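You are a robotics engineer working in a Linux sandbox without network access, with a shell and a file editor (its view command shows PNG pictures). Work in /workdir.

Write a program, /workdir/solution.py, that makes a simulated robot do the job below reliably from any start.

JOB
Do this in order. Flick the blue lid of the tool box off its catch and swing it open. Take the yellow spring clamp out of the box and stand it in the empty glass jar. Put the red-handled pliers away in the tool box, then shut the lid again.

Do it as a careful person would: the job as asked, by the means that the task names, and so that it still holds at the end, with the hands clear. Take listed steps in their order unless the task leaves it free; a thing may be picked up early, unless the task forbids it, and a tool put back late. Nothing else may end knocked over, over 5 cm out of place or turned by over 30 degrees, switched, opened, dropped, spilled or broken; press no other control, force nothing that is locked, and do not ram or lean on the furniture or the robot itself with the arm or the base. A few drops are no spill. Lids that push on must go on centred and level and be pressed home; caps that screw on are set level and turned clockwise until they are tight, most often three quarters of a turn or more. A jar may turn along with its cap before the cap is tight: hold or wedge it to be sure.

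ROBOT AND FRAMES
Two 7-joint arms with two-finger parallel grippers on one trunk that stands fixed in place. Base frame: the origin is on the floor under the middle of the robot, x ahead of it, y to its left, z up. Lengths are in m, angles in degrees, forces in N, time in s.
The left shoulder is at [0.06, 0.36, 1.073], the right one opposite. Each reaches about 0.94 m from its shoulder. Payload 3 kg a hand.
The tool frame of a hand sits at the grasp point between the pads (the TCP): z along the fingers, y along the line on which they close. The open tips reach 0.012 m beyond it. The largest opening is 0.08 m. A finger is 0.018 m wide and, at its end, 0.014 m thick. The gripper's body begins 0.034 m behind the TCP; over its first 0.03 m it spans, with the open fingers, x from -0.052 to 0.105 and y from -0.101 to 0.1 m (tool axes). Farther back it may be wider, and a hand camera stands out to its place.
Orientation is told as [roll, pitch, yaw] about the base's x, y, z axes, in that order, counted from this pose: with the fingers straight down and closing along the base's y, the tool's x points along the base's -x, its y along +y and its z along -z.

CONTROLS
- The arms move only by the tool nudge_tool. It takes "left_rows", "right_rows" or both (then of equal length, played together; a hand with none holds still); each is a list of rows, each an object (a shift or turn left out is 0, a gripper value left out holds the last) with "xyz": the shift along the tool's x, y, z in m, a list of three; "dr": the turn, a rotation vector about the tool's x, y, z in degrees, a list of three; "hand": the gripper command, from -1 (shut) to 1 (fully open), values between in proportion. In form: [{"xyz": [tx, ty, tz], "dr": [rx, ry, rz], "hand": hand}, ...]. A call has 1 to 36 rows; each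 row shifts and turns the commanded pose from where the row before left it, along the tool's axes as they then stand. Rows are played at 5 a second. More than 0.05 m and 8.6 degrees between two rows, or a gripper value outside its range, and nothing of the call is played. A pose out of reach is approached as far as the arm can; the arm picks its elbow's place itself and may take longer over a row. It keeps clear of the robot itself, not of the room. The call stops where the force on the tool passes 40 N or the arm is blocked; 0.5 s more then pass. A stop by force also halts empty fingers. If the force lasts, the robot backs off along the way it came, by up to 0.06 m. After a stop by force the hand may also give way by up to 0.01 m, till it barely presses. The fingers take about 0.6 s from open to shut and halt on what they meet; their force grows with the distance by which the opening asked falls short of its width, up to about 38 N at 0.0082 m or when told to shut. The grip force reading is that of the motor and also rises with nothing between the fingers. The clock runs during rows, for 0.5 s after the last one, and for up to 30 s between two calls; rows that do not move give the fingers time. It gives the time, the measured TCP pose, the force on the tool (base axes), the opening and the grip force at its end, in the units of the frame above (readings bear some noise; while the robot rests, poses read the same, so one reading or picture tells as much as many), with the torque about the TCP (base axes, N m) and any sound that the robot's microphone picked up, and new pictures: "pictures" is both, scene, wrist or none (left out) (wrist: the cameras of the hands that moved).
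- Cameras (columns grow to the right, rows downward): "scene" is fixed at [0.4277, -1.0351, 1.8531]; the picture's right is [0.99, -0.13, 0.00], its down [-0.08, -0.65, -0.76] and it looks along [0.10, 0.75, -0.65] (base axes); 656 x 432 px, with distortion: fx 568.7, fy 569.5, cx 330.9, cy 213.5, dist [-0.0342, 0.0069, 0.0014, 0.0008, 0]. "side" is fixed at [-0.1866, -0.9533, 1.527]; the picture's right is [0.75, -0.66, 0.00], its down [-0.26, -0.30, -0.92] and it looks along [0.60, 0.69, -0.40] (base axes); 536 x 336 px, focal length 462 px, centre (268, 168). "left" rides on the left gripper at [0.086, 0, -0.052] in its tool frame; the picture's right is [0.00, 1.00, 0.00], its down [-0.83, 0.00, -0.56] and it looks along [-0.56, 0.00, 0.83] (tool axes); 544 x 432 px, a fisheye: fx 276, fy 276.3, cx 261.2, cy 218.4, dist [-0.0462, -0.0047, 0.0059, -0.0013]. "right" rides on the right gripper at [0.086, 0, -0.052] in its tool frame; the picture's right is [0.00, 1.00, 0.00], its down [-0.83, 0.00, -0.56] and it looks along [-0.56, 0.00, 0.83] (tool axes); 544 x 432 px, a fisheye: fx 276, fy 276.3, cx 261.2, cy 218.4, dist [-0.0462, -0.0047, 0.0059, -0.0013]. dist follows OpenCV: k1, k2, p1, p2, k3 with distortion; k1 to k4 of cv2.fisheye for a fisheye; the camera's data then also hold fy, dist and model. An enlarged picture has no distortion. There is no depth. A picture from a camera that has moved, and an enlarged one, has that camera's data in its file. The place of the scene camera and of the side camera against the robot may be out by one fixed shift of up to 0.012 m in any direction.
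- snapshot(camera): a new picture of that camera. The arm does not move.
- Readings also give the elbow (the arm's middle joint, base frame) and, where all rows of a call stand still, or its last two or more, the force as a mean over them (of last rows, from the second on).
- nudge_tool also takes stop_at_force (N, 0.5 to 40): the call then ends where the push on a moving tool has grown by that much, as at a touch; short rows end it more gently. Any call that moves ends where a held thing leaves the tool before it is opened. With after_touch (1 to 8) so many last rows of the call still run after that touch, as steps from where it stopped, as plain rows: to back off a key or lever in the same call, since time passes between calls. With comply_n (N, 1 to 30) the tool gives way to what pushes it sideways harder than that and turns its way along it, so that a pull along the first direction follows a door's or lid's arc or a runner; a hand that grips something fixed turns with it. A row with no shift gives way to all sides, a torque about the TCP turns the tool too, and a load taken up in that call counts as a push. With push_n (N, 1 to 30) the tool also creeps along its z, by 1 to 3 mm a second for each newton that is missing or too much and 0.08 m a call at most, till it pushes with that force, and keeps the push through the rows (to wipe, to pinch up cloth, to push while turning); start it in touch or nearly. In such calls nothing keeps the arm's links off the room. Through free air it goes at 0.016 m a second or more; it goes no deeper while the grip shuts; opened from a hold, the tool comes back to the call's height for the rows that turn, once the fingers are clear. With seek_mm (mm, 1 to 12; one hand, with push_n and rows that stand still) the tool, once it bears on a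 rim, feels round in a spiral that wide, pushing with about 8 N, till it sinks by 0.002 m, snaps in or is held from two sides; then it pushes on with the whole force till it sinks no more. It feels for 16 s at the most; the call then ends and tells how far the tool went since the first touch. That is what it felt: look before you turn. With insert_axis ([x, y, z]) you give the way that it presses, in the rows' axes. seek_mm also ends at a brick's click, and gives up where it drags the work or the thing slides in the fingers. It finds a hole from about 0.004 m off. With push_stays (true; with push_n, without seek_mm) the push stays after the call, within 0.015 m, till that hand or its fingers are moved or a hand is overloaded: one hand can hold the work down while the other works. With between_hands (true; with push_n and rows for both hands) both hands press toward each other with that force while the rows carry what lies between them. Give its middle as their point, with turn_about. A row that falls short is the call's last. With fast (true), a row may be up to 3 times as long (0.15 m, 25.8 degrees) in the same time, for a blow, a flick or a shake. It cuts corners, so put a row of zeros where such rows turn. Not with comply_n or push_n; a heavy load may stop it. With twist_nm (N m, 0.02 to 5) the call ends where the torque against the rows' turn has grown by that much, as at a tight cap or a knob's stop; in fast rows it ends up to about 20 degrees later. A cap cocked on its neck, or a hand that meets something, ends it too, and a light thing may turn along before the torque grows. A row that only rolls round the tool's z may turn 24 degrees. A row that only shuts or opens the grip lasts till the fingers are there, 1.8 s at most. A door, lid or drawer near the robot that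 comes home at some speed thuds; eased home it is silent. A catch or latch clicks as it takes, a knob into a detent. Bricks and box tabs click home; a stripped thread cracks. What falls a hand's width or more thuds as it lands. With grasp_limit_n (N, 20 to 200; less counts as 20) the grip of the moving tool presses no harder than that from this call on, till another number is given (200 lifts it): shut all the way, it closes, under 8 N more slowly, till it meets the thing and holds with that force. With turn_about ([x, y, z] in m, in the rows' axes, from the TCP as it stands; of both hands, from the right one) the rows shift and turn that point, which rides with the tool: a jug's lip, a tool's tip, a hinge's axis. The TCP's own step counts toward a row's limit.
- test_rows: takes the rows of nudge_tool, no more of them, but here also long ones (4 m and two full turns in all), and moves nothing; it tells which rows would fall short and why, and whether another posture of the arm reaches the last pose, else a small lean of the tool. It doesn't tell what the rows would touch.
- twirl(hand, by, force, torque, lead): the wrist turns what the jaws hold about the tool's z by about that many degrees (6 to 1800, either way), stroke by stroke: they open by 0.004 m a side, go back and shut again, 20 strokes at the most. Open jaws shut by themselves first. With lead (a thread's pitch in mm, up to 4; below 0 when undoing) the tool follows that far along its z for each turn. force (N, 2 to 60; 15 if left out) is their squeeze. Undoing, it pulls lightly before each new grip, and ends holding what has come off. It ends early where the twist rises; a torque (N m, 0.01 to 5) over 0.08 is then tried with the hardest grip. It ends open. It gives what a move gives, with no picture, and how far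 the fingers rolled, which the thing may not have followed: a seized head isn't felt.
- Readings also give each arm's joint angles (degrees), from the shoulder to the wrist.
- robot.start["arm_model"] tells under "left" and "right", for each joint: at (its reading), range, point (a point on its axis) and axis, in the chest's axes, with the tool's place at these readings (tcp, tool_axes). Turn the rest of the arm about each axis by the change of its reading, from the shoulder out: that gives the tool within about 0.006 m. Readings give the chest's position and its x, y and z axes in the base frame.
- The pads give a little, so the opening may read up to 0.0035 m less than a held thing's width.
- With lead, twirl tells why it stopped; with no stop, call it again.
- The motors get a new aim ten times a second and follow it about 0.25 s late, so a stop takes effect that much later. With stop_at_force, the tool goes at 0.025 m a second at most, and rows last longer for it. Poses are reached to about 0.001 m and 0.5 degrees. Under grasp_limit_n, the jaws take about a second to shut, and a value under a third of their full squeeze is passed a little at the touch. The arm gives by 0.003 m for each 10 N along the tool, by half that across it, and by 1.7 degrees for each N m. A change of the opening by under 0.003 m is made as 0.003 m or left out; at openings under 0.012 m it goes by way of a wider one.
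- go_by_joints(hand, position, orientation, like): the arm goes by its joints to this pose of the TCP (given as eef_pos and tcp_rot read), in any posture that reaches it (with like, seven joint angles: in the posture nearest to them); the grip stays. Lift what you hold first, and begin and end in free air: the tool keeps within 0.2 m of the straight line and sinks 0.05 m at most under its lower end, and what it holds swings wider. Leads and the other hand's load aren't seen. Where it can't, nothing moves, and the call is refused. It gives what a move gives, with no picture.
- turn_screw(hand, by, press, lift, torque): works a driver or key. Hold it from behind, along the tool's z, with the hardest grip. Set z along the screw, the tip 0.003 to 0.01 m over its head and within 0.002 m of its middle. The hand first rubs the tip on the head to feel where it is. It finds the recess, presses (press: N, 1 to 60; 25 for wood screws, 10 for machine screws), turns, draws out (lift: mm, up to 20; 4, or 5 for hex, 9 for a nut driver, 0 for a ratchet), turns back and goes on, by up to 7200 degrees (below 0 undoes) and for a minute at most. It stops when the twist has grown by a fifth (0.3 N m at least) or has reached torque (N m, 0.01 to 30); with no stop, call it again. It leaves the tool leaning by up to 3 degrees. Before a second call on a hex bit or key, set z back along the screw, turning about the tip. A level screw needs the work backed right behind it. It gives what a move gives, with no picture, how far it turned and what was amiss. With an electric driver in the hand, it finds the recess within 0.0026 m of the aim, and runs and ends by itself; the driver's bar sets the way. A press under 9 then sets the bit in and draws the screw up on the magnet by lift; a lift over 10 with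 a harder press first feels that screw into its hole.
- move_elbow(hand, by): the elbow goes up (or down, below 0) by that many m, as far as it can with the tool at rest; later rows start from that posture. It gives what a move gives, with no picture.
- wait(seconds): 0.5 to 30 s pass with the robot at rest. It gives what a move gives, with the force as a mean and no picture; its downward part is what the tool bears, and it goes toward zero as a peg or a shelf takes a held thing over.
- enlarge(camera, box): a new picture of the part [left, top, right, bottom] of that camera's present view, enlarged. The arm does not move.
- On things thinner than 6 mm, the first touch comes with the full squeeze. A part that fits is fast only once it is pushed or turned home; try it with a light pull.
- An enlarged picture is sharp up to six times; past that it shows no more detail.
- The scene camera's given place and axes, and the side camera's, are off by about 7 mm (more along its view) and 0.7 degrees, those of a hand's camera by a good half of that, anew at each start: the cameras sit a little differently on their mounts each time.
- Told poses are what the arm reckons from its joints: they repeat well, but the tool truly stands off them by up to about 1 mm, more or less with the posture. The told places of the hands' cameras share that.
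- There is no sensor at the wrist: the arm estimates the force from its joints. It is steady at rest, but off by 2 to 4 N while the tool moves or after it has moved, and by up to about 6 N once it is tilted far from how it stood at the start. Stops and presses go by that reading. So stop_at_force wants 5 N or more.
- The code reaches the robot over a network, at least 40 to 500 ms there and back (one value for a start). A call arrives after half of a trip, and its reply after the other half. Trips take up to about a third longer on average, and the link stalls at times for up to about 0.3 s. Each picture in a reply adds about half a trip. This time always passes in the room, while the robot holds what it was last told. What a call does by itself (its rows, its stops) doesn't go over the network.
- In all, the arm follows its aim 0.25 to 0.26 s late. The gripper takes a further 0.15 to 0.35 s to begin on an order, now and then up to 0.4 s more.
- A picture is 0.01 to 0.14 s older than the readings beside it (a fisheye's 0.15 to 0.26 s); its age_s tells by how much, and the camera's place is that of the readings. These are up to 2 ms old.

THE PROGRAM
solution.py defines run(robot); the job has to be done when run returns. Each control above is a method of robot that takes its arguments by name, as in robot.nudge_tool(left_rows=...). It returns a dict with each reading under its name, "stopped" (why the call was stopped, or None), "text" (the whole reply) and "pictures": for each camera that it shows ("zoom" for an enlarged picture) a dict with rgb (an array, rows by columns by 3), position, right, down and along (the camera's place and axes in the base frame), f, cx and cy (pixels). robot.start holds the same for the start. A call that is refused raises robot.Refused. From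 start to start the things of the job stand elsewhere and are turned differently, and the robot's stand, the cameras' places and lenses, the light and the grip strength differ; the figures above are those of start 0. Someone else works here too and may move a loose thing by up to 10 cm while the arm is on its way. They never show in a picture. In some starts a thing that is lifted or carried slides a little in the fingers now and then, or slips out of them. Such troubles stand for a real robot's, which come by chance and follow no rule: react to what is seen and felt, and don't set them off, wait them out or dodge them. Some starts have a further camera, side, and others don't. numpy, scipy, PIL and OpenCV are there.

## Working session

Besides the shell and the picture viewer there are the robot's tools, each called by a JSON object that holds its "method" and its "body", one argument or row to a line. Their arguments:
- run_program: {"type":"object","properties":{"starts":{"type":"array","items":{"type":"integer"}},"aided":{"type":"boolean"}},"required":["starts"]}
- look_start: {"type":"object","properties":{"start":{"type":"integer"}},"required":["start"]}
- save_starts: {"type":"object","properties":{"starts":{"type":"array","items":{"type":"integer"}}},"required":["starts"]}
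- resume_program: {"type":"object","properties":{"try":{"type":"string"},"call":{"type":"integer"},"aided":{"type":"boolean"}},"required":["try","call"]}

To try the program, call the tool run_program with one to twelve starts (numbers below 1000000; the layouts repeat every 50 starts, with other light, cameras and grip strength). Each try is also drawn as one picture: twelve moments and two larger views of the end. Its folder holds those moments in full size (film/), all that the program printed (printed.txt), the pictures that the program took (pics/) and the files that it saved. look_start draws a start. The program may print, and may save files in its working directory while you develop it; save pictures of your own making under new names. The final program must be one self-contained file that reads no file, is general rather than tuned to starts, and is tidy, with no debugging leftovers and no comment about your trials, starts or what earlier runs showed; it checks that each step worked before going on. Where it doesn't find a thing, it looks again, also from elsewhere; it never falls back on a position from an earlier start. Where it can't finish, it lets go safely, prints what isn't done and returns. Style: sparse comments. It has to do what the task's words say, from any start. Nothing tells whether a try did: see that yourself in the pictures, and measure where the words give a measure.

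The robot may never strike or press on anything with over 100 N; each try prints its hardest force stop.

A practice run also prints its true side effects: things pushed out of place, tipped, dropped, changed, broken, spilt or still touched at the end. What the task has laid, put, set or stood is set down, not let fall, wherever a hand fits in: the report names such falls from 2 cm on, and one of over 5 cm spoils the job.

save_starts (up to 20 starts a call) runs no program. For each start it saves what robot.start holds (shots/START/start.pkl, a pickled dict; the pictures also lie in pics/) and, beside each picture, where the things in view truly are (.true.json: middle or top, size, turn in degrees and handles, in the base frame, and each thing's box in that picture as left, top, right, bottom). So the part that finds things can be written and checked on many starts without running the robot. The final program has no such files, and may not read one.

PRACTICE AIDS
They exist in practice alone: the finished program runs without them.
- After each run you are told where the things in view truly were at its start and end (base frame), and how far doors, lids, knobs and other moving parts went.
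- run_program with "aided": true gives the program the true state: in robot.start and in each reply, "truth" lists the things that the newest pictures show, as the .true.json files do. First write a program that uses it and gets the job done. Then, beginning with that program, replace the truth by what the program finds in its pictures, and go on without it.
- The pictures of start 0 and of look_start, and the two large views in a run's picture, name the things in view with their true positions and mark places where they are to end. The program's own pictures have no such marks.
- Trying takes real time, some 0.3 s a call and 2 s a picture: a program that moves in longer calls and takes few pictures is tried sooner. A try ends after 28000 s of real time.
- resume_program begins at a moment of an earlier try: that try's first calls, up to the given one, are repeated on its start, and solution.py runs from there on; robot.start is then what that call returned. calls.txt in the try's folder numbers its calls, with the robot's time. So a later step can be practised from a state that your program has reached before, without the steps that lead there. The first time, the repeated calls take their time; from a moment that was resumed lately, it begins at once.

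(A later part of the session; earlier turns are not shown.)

View /workdir/pics/ends.png

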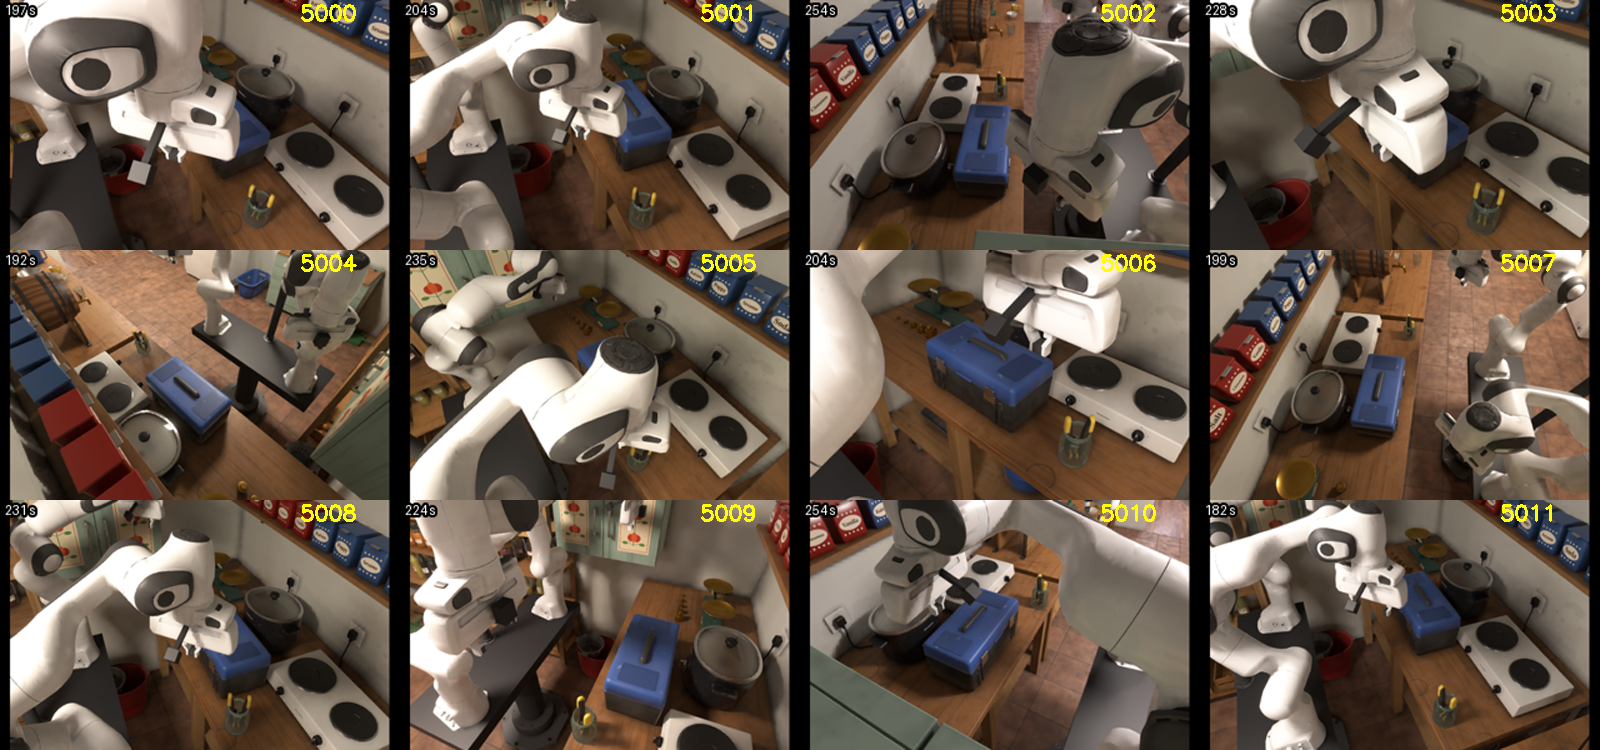

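View /workdir/runs/053_start5009/film.png

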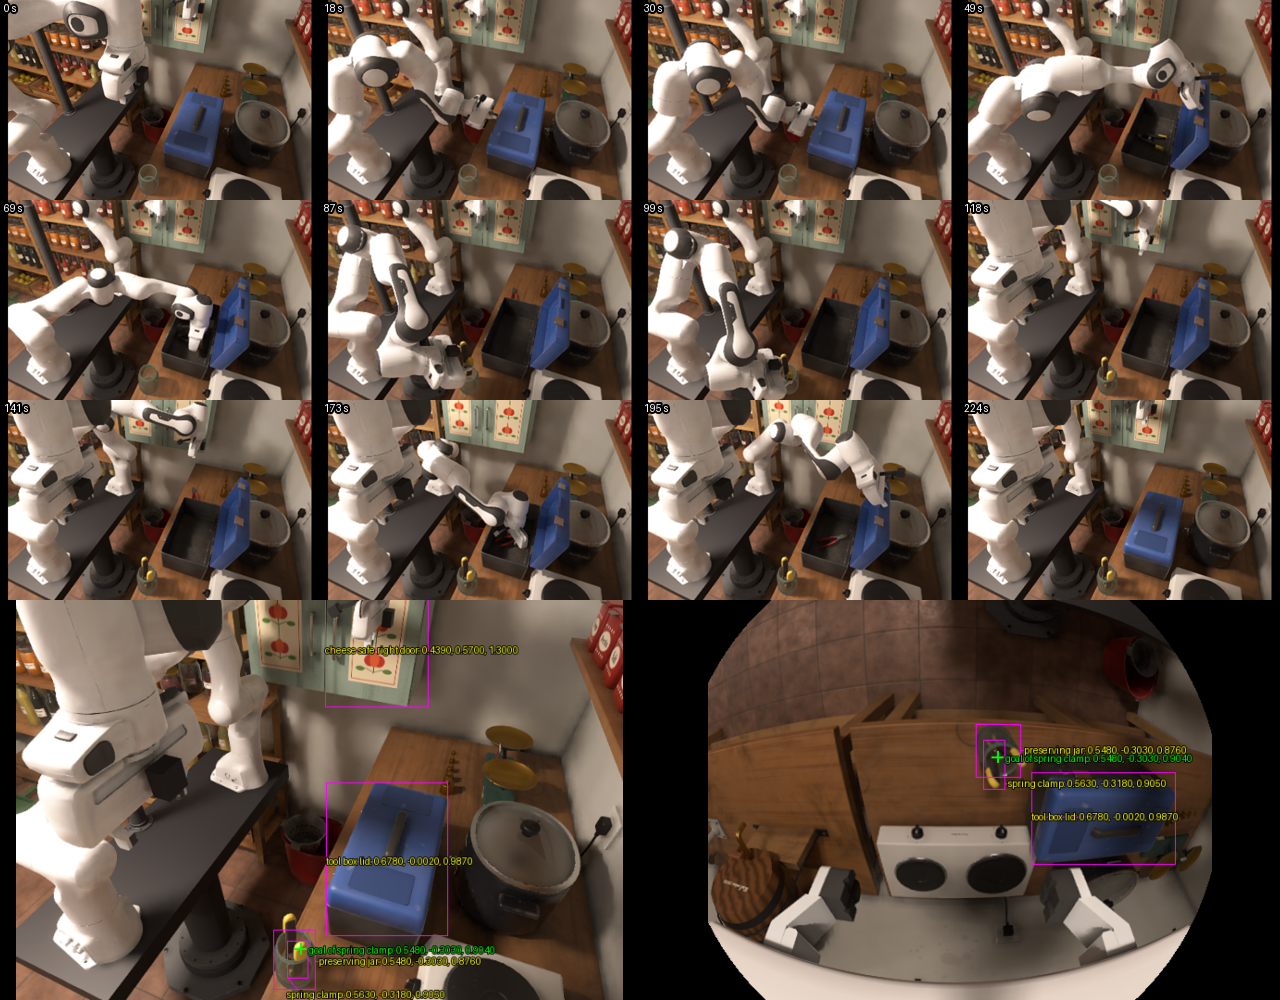

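{"method": "run_program", "body": {
  "starts": [5012,5013,5014,5015,5016,5017,5018,5019,5020,5021,5022,5023]
}}

```text
start 5012: the program ran to its end; ended at 234 s after 123 calls; force stops 0; side effects: none; picture: runs/054_start5012/film.png
truly, at the start (base frame, m): tool box lid middle [0.679, 0.0, 0.987], turned to -0.0 degrees (shut 0.0, open 105.0); preserving jar middle [0.609, -0.402, 0.876], turned -17.0 degrees; pliers middle [0.65, 0.268, 0.828], turned -173.0 degrees; cheese safe right door middle [0.439, 0.57, 1.3], turned to 0.0 degrees (shut 0.0, open 95.0)
truly, at the end (base frame, m): tool box lid middle [0.679, 0.0, 0.987], turned to -0.0 degrees (shut 0.0, open 105.0); spring clamp middle [0.616, -0.421, 0.904], turned -82.0 degrees; preserving jar middle [0.609, -0.402, 0.876], turned -17.0 degrees; pliers middle [0.677, 0.01, 0.832], turned -138.0 degrees; tool box top [0.68, 0.0, 0.824], turned -90.0 degrees; cheese safe right door middle [0.439, 0.57, 1.3], turned to 0.0 degrees (shut 0.0, open 95.0)
truly, parts that move: tool box lid turns from 0 (shut) to 105 (open) degrees: -0 at the start, -0 to 105 on the way, -0 at the end; cheese safe right door turns from 0 (shut) to 95 (open) degrees: 0 at the start, 0 to 0 on the way, 0 at the end; cheese safe left door turns from 0 (shut) to 95 (open) degrees: 0 at the start, 0 to 0 on the way, 0 at the end; jam table spoon drawer slides from 0 (shut) to 352 (open) mm: 0 at the start, 0 to 0 on the way, 0 at the end; left hot plate heat dial turns from 210 (shut) to 0 (open) degrees: 210 at the start, 210 to 210 on the way, 210 at the end; jam table lid drawer slides from 0 (shut) to 352 (open) mm: 0 at the start, 0 to 0 on the way, 0 at the end; raisins tin lid turns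 from 0 (shut) to 105 (open) degrees: -0 at the start, -0 to -0 on the way, -0 at the end; vanilla tin lid turns from 0 (shut) to 105 (open) degrees: -0 at the start, -0 to -0 on the way, -0 at the end
Done.

start 5013: the program ran to its end; ended at 223 s after 115 calls; force stops 0; side effects: none; picture: runs/054_start5013/film.png
truly, at the start (base frame, m): tool box lid middle [0.679, 0.0, 0.987], turned to -0.0 degrees (shut 0.0, open 105.0); preserving jar middle [0.65, -0.498, 0.876], turned 87.0 degrees; pliers middle [0.572, 0.462, 0.828], turned -86.0 degrees; cheese safe right door middle [0.439, 0.57, 1.3], turned to 0.0 degrees (shut 0.0, open 95.0)
truly, at the end (base frame, m): tool box lid middle [0.679, 0.0, 0.987], turned to -0.0 degrees (shut 0.0, open 105.0); spring clamp middle [0.653, -0.518, 0.903], turned -61.0 degrees; preserving jar middle [0.649, -0.498, 0.876], turned 87.0 degrees; pliers middle [0.695, 0.001, 0.832], turned 131.0 degrees; cheese safe right door middle [0.439, 0.57, 1.3], turned to 0.0 degrees (shut 0.0, open 95.0); cheese safe left door middle [0.141, 0.57, 1.3], turned to 0.0 degrees (shut 0.0, open 95.0)
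truly, parts that move: tool box lid turns from 0 (shut) to 105 (open) degrees: -0 at the start, -0 to 105 on the way, -0 at the end; cheese safe right door turns from 0 (shut) to 95 (open) degrees: 0 at the start, 0 to 0 on the way, 0 at the end; cheese safe left door turns from 0 (shut) to 95 (open) degrees: 0 at the start, 0 to 0 on the way, 0 at the end; left hot plate heat dial turns from 210 (shut) to 0 (open) degrees: 210 at the start, 210 to 210 on the way, 210 at the end; raisins tin lid turns from 0 (shut) to 105 (open) degrees: -0 at the start, -0 to -0 on the way, -0 at the end; vanilla tin lid turns from 0 (shut) to 105 (open) degrees: -0 at the start, -0 to -0 on the way, -0 at the end; poppy tin lid turns from 0 (shut) to 105 (open) degrees: -0 at the start, -0 to -0 on the way, -0 at the end; sesame tin lid turns from 0 (shut) to 105 (open) degrees: -0 at the start, -0 to -0 on the way, -0 at the end
Done.

start 5014: the program ran to its end; ended at 231 s after 117 calls; force stops 0; side effects: none; picture: runs/054_start5014/film.png
truly, at the start (base frame, m): tool box lid middle [0.629, 0.0, 0.987], turned to -0.0 degrees (shut 0.0, open 105.0); preserving jar middle [0.569, -0.436, 0.876], turned 176.0 degrees; pliers middle [0.618, 0.355, 0.828], turned -27.0 degrees; cheese safe right door middle [0.389, 0.57, 1.3], turned to 0.0 degrees (shut 0.0, open 95.0)
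truly, at the end (base frame, m): tool box lid middle [0.629, 0.001, 0.987], turned to -0.0 degrees (shut 0.0, open 105.0); spring clamp middle [0.573, -0.458, 0.904], turned -63.0 degrees; preserving jar middle [0.568, -0.438, 0.876], turned 179.0 degrees; pliers middle [0.628, -0.002, 0.832], turned -42.0 degrees; cheese safe right door middle [0.389, 0.57, 1.3], turned to 0.0 degrees (shut 0.0, open 95.0)
truly, parts that move: tool box lid turns from 0 (shut) to 105 (open) degrees: -0 at the start, -0 to 105 on the way, -0 at the end; cheese safe right door turns from 0 (shut) to 95 (open) degrees: 0 at the start, 0 to 0 on the way, 0 at the end; slow cooker heat dial turns from 210 (shut) to 0 (open) degrees: 210 at the start, 210 to 210 on the way, 210 at the end; jam table spoon drawer slides from 0 (shut) to 352 (open) mm: 0 at the start, 0 to 0 on the way, 0 at the end; left hot plate heat dial turns from 210 (shut) to 0 (open) degrees: 210 at the start, 210 to 210 on the way, 210 at the end; jam table lid drawer slides from 0 (shut) to 352 (open) mm: 0 at the start, 0 to 0 on the way, 0 at the end; raisins tin lid turns from 0 (shut) to 105 (open) degrees: -0 at the start, -0 to -0 on the way, -0 at the end; vanilla tin lid turns from 0 (shut) to 105 (open) degrees: -0 at the start, -0 to -0 on the way, -0 at the end
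Trying to put the pliers in the box: the fingers closed badly on the pliers.
Trying to put the pliers in the box: the fingers closed badly on the pliers.
Done.

start 5015: the program ran to its end; ended at 204 s after 98 calls; force stops 0; side effects: none; picture: runs/054_start5015/film.png
truly, at the start (base frame, m): tool box lid middle [0.679, 0.0, 0.987], turned to -0.0 degrees (shut 0.0, open 105.0); preserving jar middle [0.639, -0.367, 0.876], turned 96.0 degrees; pliers middle [0.55, 0.444, 0.828], turned -111.0 degrees; cheese safe right door middle [0.439, 0.57, 1.3], turned to 0.0 degrees (shut 0.0, open 95.0)
truly, at the end (base frame, m): tool box lid middle [0.68, -0.001, 0.987], turned to -0.0 degrees (shut 0.0, open 105.0); spring clamp middle [0.653, -0.383, 0.904], turned -49.0 degrees; preserving jar middle [0.639, -0.368, 0.876], turned 96.0 degrees; pliers middle [0.692, -0.002, 0.832], turned 131.0 degrees; tool box top [0.681, -0.001, 0.824], turned -90.0 degrees; cheese safe right door middle [0.439, 0.57, 1.3], turned to 0.0 degrees (shut 0.0, open 95.0); cheese safe left door middle [0.141, 0.57, 1.3], turned to 0.0 degrees (shut 0.0, open 95.0); wheel of hard cheese middle [0.26, 0.69, 1.096], turned 180.0 degrees
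truly, parts that move: tool box lid turns from 0 (shut) to 105 (open) degrees: -0 at the start, -0 to 104.4 on the way, -0 at the end; cheese safe right door turns from 0 (shut) to 95 (open) degrees: 0 at the start, 0 to 0 on the way, 0 at the end; cheese safe left door turns from 0 (shut) to 95 (open) degrees: 0 at the start, 0 to 0 on the way, 0 at the end; left hot plate heat dial turns from 210 (shut) to 0 (open) degrees: 210 at the start, 210 to 210 on the way, 210 at the end; raisins tin lid turns from 0 (shut) to 105 (open) degrees: -0 at the start, -0 to -0 on the way, -0 at the end; vanilla tin lid turns from 0 (shut) to 105 (open) degrees: -0 at the start, -0 to -0 on the way, -0 at the end; poppy tin lid turns from 0 (shut) to 105 (open) degrees: -0 at the start, -0 to -0 on the way, -0 at the end; slow cooker heat dial turns from 210 (shut) to 0 (open) degrees: 210 at the start, 210 to 210 on the way, 210 at the end
Done.

start 5016: the program ran to its end; ended at 206 s after 99 calls; force stops 0; side effects: none; picture: runs/054_start5016/film.png
truly, at the start (base frame, m): tool box lid middle [0.679, 0.0, 0.987], turned to -0.0 degrees (shut 0.0, open 105.0); preserving jar middle [0.624, -0.536, 0.876], turned -126.0 degrees; pliers middle [0.576, 0.408, 0.828], turned 89.0 degrees; cheese safe right door middle [0.439, 0.57, 1.3], turned to 0.0 degrees (shut 0.0, open 95.0)
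truly, at the end (base frame, m): tool box lid middle [0.68, 0.002, 0.987], turned to -0.0 degrees (shut 0.0, open 105.0); spring clamp middle [0.634, -0.553, 0.904], turned -70.0 degrees; preserving jar middle [0.624, -0.535, 0.876], turned -126.0 degrees; pliers middle [0.682, -0.007, 0.832], turned 42.0 degrees; tool box top [0.681, 0.002, 0.824], turned -90.0 degrees; cheese safe right door middle [0.439, 0.57, 1.3], turned to 0.0 degrees (shut 0.0, open 95.0); cheese safe left door middle [0.141, 0.57, 1.3], turned to 0.0 degrees (shut 0.0, open 95.0); wheel of hard cheese middle [0.26, 0.69, 1.096], turned -180.0 degrees
truly, parts that move: tool box lid turns from 0 (shut) to 105 (open) degrees: -0 at the start, -0 to 105 on the way, -0 at the end; cheese safe right door turns from 0 (shut) to 95 (open) degrees: 0 at the start, 0 to 0 on the way, 0 at the end; cheese safe left door turns from 0 (shut) to 95 (open) degrees: 0 at the start, 0 to 0 on the way, 0 at the end; jam table spoon drawer slides from 0 (shut) to 352 (open) mm: 0 at the start, 0 to 0 on the way, 0 at the end; left hot plate heat dial turns from 210 (shut) to 0 (open) degrees: 210 at the start, 210 to 210 on the way, 210 at the end; jam table lid drawer slides from 0 (shut) to 352 (open) mm: 0 at the start, 0 to 0 on the way, 0 at the end; raisins tin lid turns from 0 (shut) to 105 (open) degrees: -0 at the start, -0 to -0 on the way, -0 at the end; vanilla tin lid turns from 0 (shut) to 105 (open) degrees: -0 at the start, -0 to -0 on the way, -0 at the end
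Done.

start 5017: the program ran to its end; ended at 204 s after 100 calls; force stops 0; side effects: none; picture: runs/054_start5017/film.png
truly, at the start (base frame, m): tool box lid middle [0.679, 0.0, 0.987], turned to -0.0 degrees (shut 0.0, open 105.0); preserving jar middle [0.557, -0.28, 0.876], turned -76.0 degrees; pliers middle [0.649, 0.424, 0.828], turned 42.0 degrees; cheese safe right door middle [0.439, 0.57, 1.3], turned to 0.0 degrees (shut 0.0, open 95.0)
truly, at the end (base frame, m): tool box lid middle [0.679, 0.001, 0.987], turned to -0.0 degrees (shut 0.0, open 105.0); spring clamp middle [0.569, -0.301, 0.905], turned -63.0 degrees; preserving jar middle [0.554, -0.286, 0.876], turned -70.0 degrees; pliers middle [0.675, -0.003, 0.832], turned -42.0 degrees; tool box top [0.68, 0.001, 0.824], turned -90.0 degrees; cheese safe right door middle [0.439, 0.57, 1.3], turned to 0.0 degrees (shut 0.0, open 95.0); cheese safe left door middle [0.141, 0.57, 1.3], turned to 0.0 degrees (shut 0.0, open 95.0)
truly, parts that move: tool box lid turns from 0 (shut) to 105 (open) degrees: -0 at the start, -0 to 105 on the way, -0 at the end; cheese safe right door turns from 0 (shut) to 95 (open) degrees: 0 at the start, 0 to 0 on the way, 0 at the end; jam table spoon drawer slides from 0 (shut) to 352 (open) mm: 0 at the start, 0 to 0 on the way, 0 at the end; left hot plate heat dial turns from 210 (shut) to 0 (open) degrees: 210 at the start, 210 to 210 on the way, 210 at the end; jam table lid drawer slides from 0 (shut) to 352 (open) mm: 0 at the start, 0 to 0 on the way, 0 at the end; raisins tin lid turns from 0 (shut) to 105 (open) degrees: -0 at the start, -0 to -0 on the way, -0 at the end; vanilla tin lid turns from 0 (shut) to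 105 (open) degrees: -0 at the start, -0 to -0 on the way, -0 at the end; poppy tin lid turns from 0 (shut) to 105 (open) degrees: -0 at the start, -0 to -0 on the way, -0 at the end
Done.

start 5018: the program ran to its end; ended at 236 s after 120 calls; force stops 0; side effects: none; picture: runs/054_start5018/film.png
truly, at the start (base frame, m): tool box lid middle [0.629, 0.0, 0.987], turned to -0.0 degrees (shut 0.0, open 105.0); preserving jar middle [0.614, -0.291, 0.876], turned 82.0 degrees; pliers middle [0.584, 0.522, 0.828], turned -146.0 degrees; cheese safe right door middle [0.389, 0.57, 1.3], turned to 0.0 degrees (shut 0.0, open 95.0)
truly, at the end (base frame, m): tool box lid middle [0.631, -0.001, 0.987], turned to -0.0 degrees (shut 0.0, open 105.0); spring clamp middle [0.628, -0.308, 0.905], turned -34.0 degrees; preserving jar middle [0.614, -0.292, 0.876], turned 82.0 degrees; pliers middle [0.637, -0.007, 0.832], turned 42.0 degrees; tool box top [0.632, -0.001, 0.824], turned -90.0 degrees; cheese safe right door middle [0.389, 0.57, 1.3], turned to 0.0 degrees (shut 0.0, open 95.0); wheel of hard cheese middle [0.21, 0.69, 1.096], turned 180.0 degrees; 500 g brass weight middle [0.73, 0.452, 0.847], turned -90.0 degrees; 200 g brass weight middle [0.73, 0.514, 0.84], turned -90.0 degrees
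truly, parts that move: tool box lid turns from 0 (shut) to 105 (open) degrees: -0 at the start, -0 to 105 on the way, -0 at the end; cheese safe right door turns from 0 (shut) to 95 (open) degrees: 0 at the start, 0 to 0 on the way, 0 at the end; left hot plate heat dial turns from 210 (shut) to 0 (open) degrees: 210 at the start, 210 to 210 on the way, 210 at the end; raisins tin lid turns from 0 (shut) to 105 (open) degrees: -0 at the start, -0 to -0 on the way, -0 at the end; vanilla tin lid turns from 0 (shut) to 105 (open) degrees: -0 at the start, -0 to -0 on the way, -0 at the end; poppy tin lid turns from 0 (shut) to 105 (open) degrees: -0 at the start, -0 to -0 on the way, -0 at the end; cheese safe left door turns from 0 (shut) to 95 (open) degrees: 0 at the start, 0 to 0 on the way, 0 at the end; slow cooker heat dial turns from 210 (shut) to 0 (open) degrees: 210 at the start, 210 to 210 on the way, 210 at the end
Done.

start 5019: the program ran to its end; ended at 247 s after 116 calls; force stops 0; side effects: none; picture: runs/054_start5019/film.png
truly, at the start (base frame, m): tool box lid middle [0.729, 0.0, 0.987], turned to -0.0 degrees (shut 0.0, open 105.0); preserving jar middle [0.627, -0.386, 0.876], turned 107.0 degrees; pliers middle [0.702, 0.262, 0.828], turned 1.0 degrees; cheese safe right door middle [0.489, 0.57, 1.3], turned to 0.0 degrees (shut 0.0, open 95.0)
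truly, at the end (base frame, m): tool box lid middle [0.729, 0.002, 0.987], turned to -0.0 degrees (shut 0.0, open 105.0); spring clamp middle [0.637, -0.406, 0.904], turned -51.0 degrees; preserving jar middle [0.627, -0.387, 0.876], turned 107.0 degrees; pliers middle [0.715, 0.01, 0.832], turned -139.0 degrees; tool box top [0.73, 0.002, 0.824], turned -89.0 degrees; cheese safe right door middle [0.489, 0.57, 1.3], turned to 0.0 degrees (shut 0.0, open 95.0); cheese safe left door middle [0.191, 0.57, 1.3], turned to 0.0 degrees (shut 0.0, open 95.0)
truly, parts that move: tool box lid turns from 0 (shut) to 105 (open) degrees: -0 at the start, -0 to 105 on the way, -0 at the end; cheese safe right door turns from 0 (shut) to 95 (open) degrees: 0 at the start, 0 to 0 on the way, 0 at the end; cheese safe left door turns from 0 (shut) to 95 (open) degrees: 0 at the start, 0 to 0 on the way, 0 at the end; slow cooker heat dial turns from 210 (shut) to 0 (open) degrees: 210 at the start, 210 to 210 on the way, 210 at the end; jam table spoon drawer slides from 0 (shut) to 352 (open) mm: 0 at the start, 0 to 0 on the way, 0 at the end; left hot plate heat dial turns from 210 (shut) to 0 (open) degrees: 210 at the start, 210 to 210 on the way, 210 at the end; jam table lid drawer slides from 0 (shut) to 352 (open) mm: 0 at the start, 0 to 0 on the way, 0 at the end; raisins tin lid turns from 0 (shut) to 105 (open) degrees: -0 at the start, -0 to -0 on the way, -0 at the end
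Done.

start 5020: the program ran to its end; ended at 229 s after 110 calls; force stops 0; side effects: none; picture: runs/054_start5020/film.png
truly, at the start (base frame, m): tool box lid middle [0.679, 0.0, 0.987], turned to -0.0 degrees (shut 0.0, open 105.0); preserving jar middle [0.615, -0.432, 0.876], turned -164.0 degrees; pliers middle [0.65, 0.416, 0.828], turned 66.0 degrees; cheese safe right door middle [0.439, 0.57, 1.3], turned to 0.0 degrees (shut 0.0, open 95.0)
truly, at the end (base frame, m): tool box lid middle [0.679, 0.001, 0.987], turned to -0.0 degrees (shut 0.0, open 105.0); spring clamp middle [0.627, -0.452, 0.905], turned -54.0 degrees; preserving jar middle [0.616, -0.434, 0.876], turned -164.0 degrees; pliers middle [0.682, -0.011, 0.832], turned 42.0 degrees; tool box top [0.68, 0.001, 0.824], turned -90.0 degrees; cheese safe right door middle [0.439, 0.57, 1.3], turned to 0.0 degrees (shut 0.0, open 95.0); cheese safe left door middle [0.141, 0.57, 1.3], turned to 0.0 degrees (shut 0.0, open 95.0)
truly, parts that move: tool box lid turns from 0 (shut) to 105 (open) degrees: -0 at the start, -0 to 105 on the way, -0 at the end; cheese safe right door turns from 0 (shut) to 95 (open) degrees: 0 at the start, 0 to 0 on the way, 0 at the end; cheese safe left door turns from 0 (shut) to 95 (open) degrees: 0 at the start, 0 to 0 on the way, 0 at the end; jam table spoon drawer slides from 0 (shut) to 352 (open) mm: 0 at the start, 0 to 0 on the way, 0 at the end; left hot plate heat dial turns from 210 (shut) to 0 (open) degrees: 210 at the start, 210 to 210 on the way, 210 at the end; jam table lid drawer slides from 0 (shut) to 352 (open) mm: 0 at the start, 0 to 0 on the way, 0 at the end; raisins tin lid turns from 0 (shut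) to 105 (open) degrees: -0 at the start, -0 to -0 on the way, -0 at the end; vanilla tin lid turns from 0 (shut) to 105 (open) degrees: -0 at the start, -0 to -0 on the way, -0 at the end
Trying to put the pliers in the box: the pliers slipped out of the fingers.
Done.

start 5021: the program ran to its end; ended at 206 s after 109 calls; force stops 0; side effects: none; picture: runs/054_start5021/film.png
truly, at the start (base frame, m): tool box lid middle [0.679, 0.0, 0.987], turned to -0.0 degrees (shut 0.0, open 105.0); preserving jar middle [0.605, -0.367, 0.876], turned -67.0 degrees; pliers middle [0.61, 0.373, 0.828], turned 84.0 degrees; cheese safe right door middle [0.439, 0.57, 1.3], turned to 0.0 degrees (shut 0.0, open 95.0)
truly, at the end (base frame, m): tool box lid middle [0.68, 0.0, 0.987], turned to -0.0 degrees (shut 0.0, open 105.0); spring clamp middle [0.614, -0.386, 0.904], turned -60.0 degrees; preserving jar middle [0.604, -0.367, 0.876], turned -67.0 degrees; pliers middle [0.673, 0.001, 0.832], turned 43.0 degrees; tool box top [0.681, 0.0, 0.824], turned -90.0 degrees; cheese safe right door middle [0.439, 0.57, 1.3], turned to 0.0 degrees (shut 0.0, open 95.0); cheese safe left door middle [0.141, 0.57, 1.3], turned to 0.0 degrees (shut 0.0, open 95.0)
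truly, parts that move: tool box lid turns from 0 (shut) to 105 (open) degrees: -0 at the start, -0 to 103.8 on the way, -0 at the end; cheese safe right door turns from 0 (shut) to 95 (open) degrees: 0 at the start, 0 to 0 on the way, 0 at the end; jam table spoon drawer slides from 0 (shut) to 352 (open) mm: 0 at the start, 0 to 0 on the way, 0 at the end; left hot plate heat dial turns from 210 (shut) to 0 (open) degrees: 210 at the start, 210 to 210 on the way, 210 at the end; jam table lid drawer slides from 0 (shut) to 352 (open) mm: 0 at the start, 0 to 0 on the way, 0 at the end; raisins tin lid turns from 0 (shut) to 105 (open) degrees: -0 at the start, -0 to -0 on the way, -0 at the end; vanilla tin lid turns from 0 (shut) to 105 (open) degrees: -0 at the start, -0 to -0 on the way, -0 at the end; poppy tin lid turns from 0 (shut) to 105 (open) degrees: -0 at the start, -0 to -0 on the way, -0 at the end
Trying to put the pliers in the box: the pliers slipped out of the fingers.
Done.

start 5022: the program ran to its end; ended at 250 s after 116 calls; force stops 0; side effects: none; picture: runs/054_start5022/film.png
truly, at the start (base frame, m): tool box lid middle [0.729, 0.05, 0.987], turned to -0.0 degrees (shut 0.0, open 105.0); preserving jar middle [0.61, -0.425, 0.876], turned -122.0 degrees; pliers middle [0.642, 0.454, 0.828], turned -81.0 degrees; cheese safe right door middle [0.489, 0.62, 1.3], turned to 0.0 degrees (shut 0.0, open 95.0)
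truly, at the end (base frame, m): tool box lid middle [0.73, 0.05, 0.987], turned to -0.0 degrees (shut 0.0, open 105.0); spring clamp middle [0.619, -0.443, 0.904], turned -67.0 degrees; preserving jar middle [0.61, -0.425, 0.876], turned -120.0 degrees; pliers middle [0.727, 0.047, 0.832], turned -42.0 degrees; cheese safe right door middle [0.489, 0.62, 1.3], turned to 0.0 degrees (shut 0.0, open 95.0); cheese safe left door middle [0.191, 0.62, 1.3], turned to 0.0 degrees (shut 0.0, open 95.0); wheel of hard cheese middle [0.31, 0.74, 1.096], turned -180.0 degrees
truly, parts that move: tool box lid turns from 0 (shut) to 105 (open) degrees: -0 at the start, -0 to 105 on the way, -0 at the end; cheese safe right door turns from 0 (shut) to 95 (open) degrees: 0 at the start, 0 to 0 on the way, 0 at the end; slow cooker heat dial turns from 210 (shut) to 0 (open) degrees: 210 at the start, 210 to 210 on the way, 210 at the end; jam table spoon drawer slides from 0 (shut) to 352 (open) mm: 0 at the start, 0 to 0 on the way, 0 at the end; left hot plate heat dial turns from 210 (shut) to 0 (open) degrees: 210 at the start, 210 to 210 on the way, 210 at the end; jam table lid drawer slides from 0 (shut) to 352 (open) mm: 0 at the start, 0 to 0 on the way, 0 at the end; raisins tin lid turns from 0 (shut) to 105 (open) degrees: -0 at the start, -0 to -0 on the way, -0 at the end; vanilla tin lid turns from 0 (shut) to 105 (open) degrees: -0 at the start, -0 to -0 on the way, -0 at the end
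Trying to put the pliers in the box: the pliers slipped out of the fingers.
Done.

start 5023: the program ran to its end; ended at 208 s after 103 calls; force stops 0; side effects: none; picture: runs/054_start5023/film.png
truly, at the start (base frame, m): tool box lid middle [0.679, 0.05, 0.987], turned to -0.0 degrees (shut 0.0, open 105.0); preserving jar middle [0.62, -0.423, 0.876], turned -91.0 degrees; pliers middle [0.571, 0.5, 0.828], turned -105.0 degrees; cheese safe right door middle [0.439, 0.62, 1.3], turned to 0.0 degrees (shut 0.0, open 95.0)
truly, at the end (base frame, m): tool box lid middle [0.678, 0.052, 0.987], turned to -0.0 degrees (shut 0.0, open 105.0); spring clamp middle [0.635, -0.436, 0.904], turned -33.0 degrees; preserving jar middle [0.621, -0.421, 0.876], turned -92.0 degrees; pliers middle [0.679, 0.062, 0.832], turned -129.0 degrees; tool box top [0.679, 0.052, 0.824], turned -89.0 degrees; cheese safe right door middle [0.439, 0.62, 1.3], turned to 0.0 degrees (shut 0.0, open 95.0); cheese safe left door middle [0.141, 0.62, 1.3], turned to 0.0 degrees (shut 0.0, open 95.0)
truly, parts that move: tool box lid turns from 0 (shut) to 105 (open) degrees: -0 at the start, -0 to 105 on the way, -0 at the end; cheese safe right door turns from 0 (shut) to 95 (open) degrees: 0 at the start, 0 to 0 on the way, 0 at the end; jam table spoon drawer slides from 0 (shut) to 352 (open) mm: 0 at the start, 0 to 0 on the way, 0 at the end; left hot plate heat dial turns from 210 (shut) to 0 (open) degrees: 210 at the start, 210 to 210 on the way, 210 at the end; jam table lid drawer slides from 0 (shut) to 352 (open) mm: 0 at the start, 0 to 0 on the way, 0 at the end; raisins tin lid turns from 0 (shut) to 105 (open) degrees: -0 at the start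, -0 to -0 on the way, -0 at the end; vanilla tin lid turns from 0 (shut) to 105 (open) degrees: -0 at the start, -0 to -0 on the way, -0 at the end; poppy tin lid turns from 0 (shut) to 105 (open) degrees: -0 at the start, -0 to -0 on the way, -0 at the end
Done.
```

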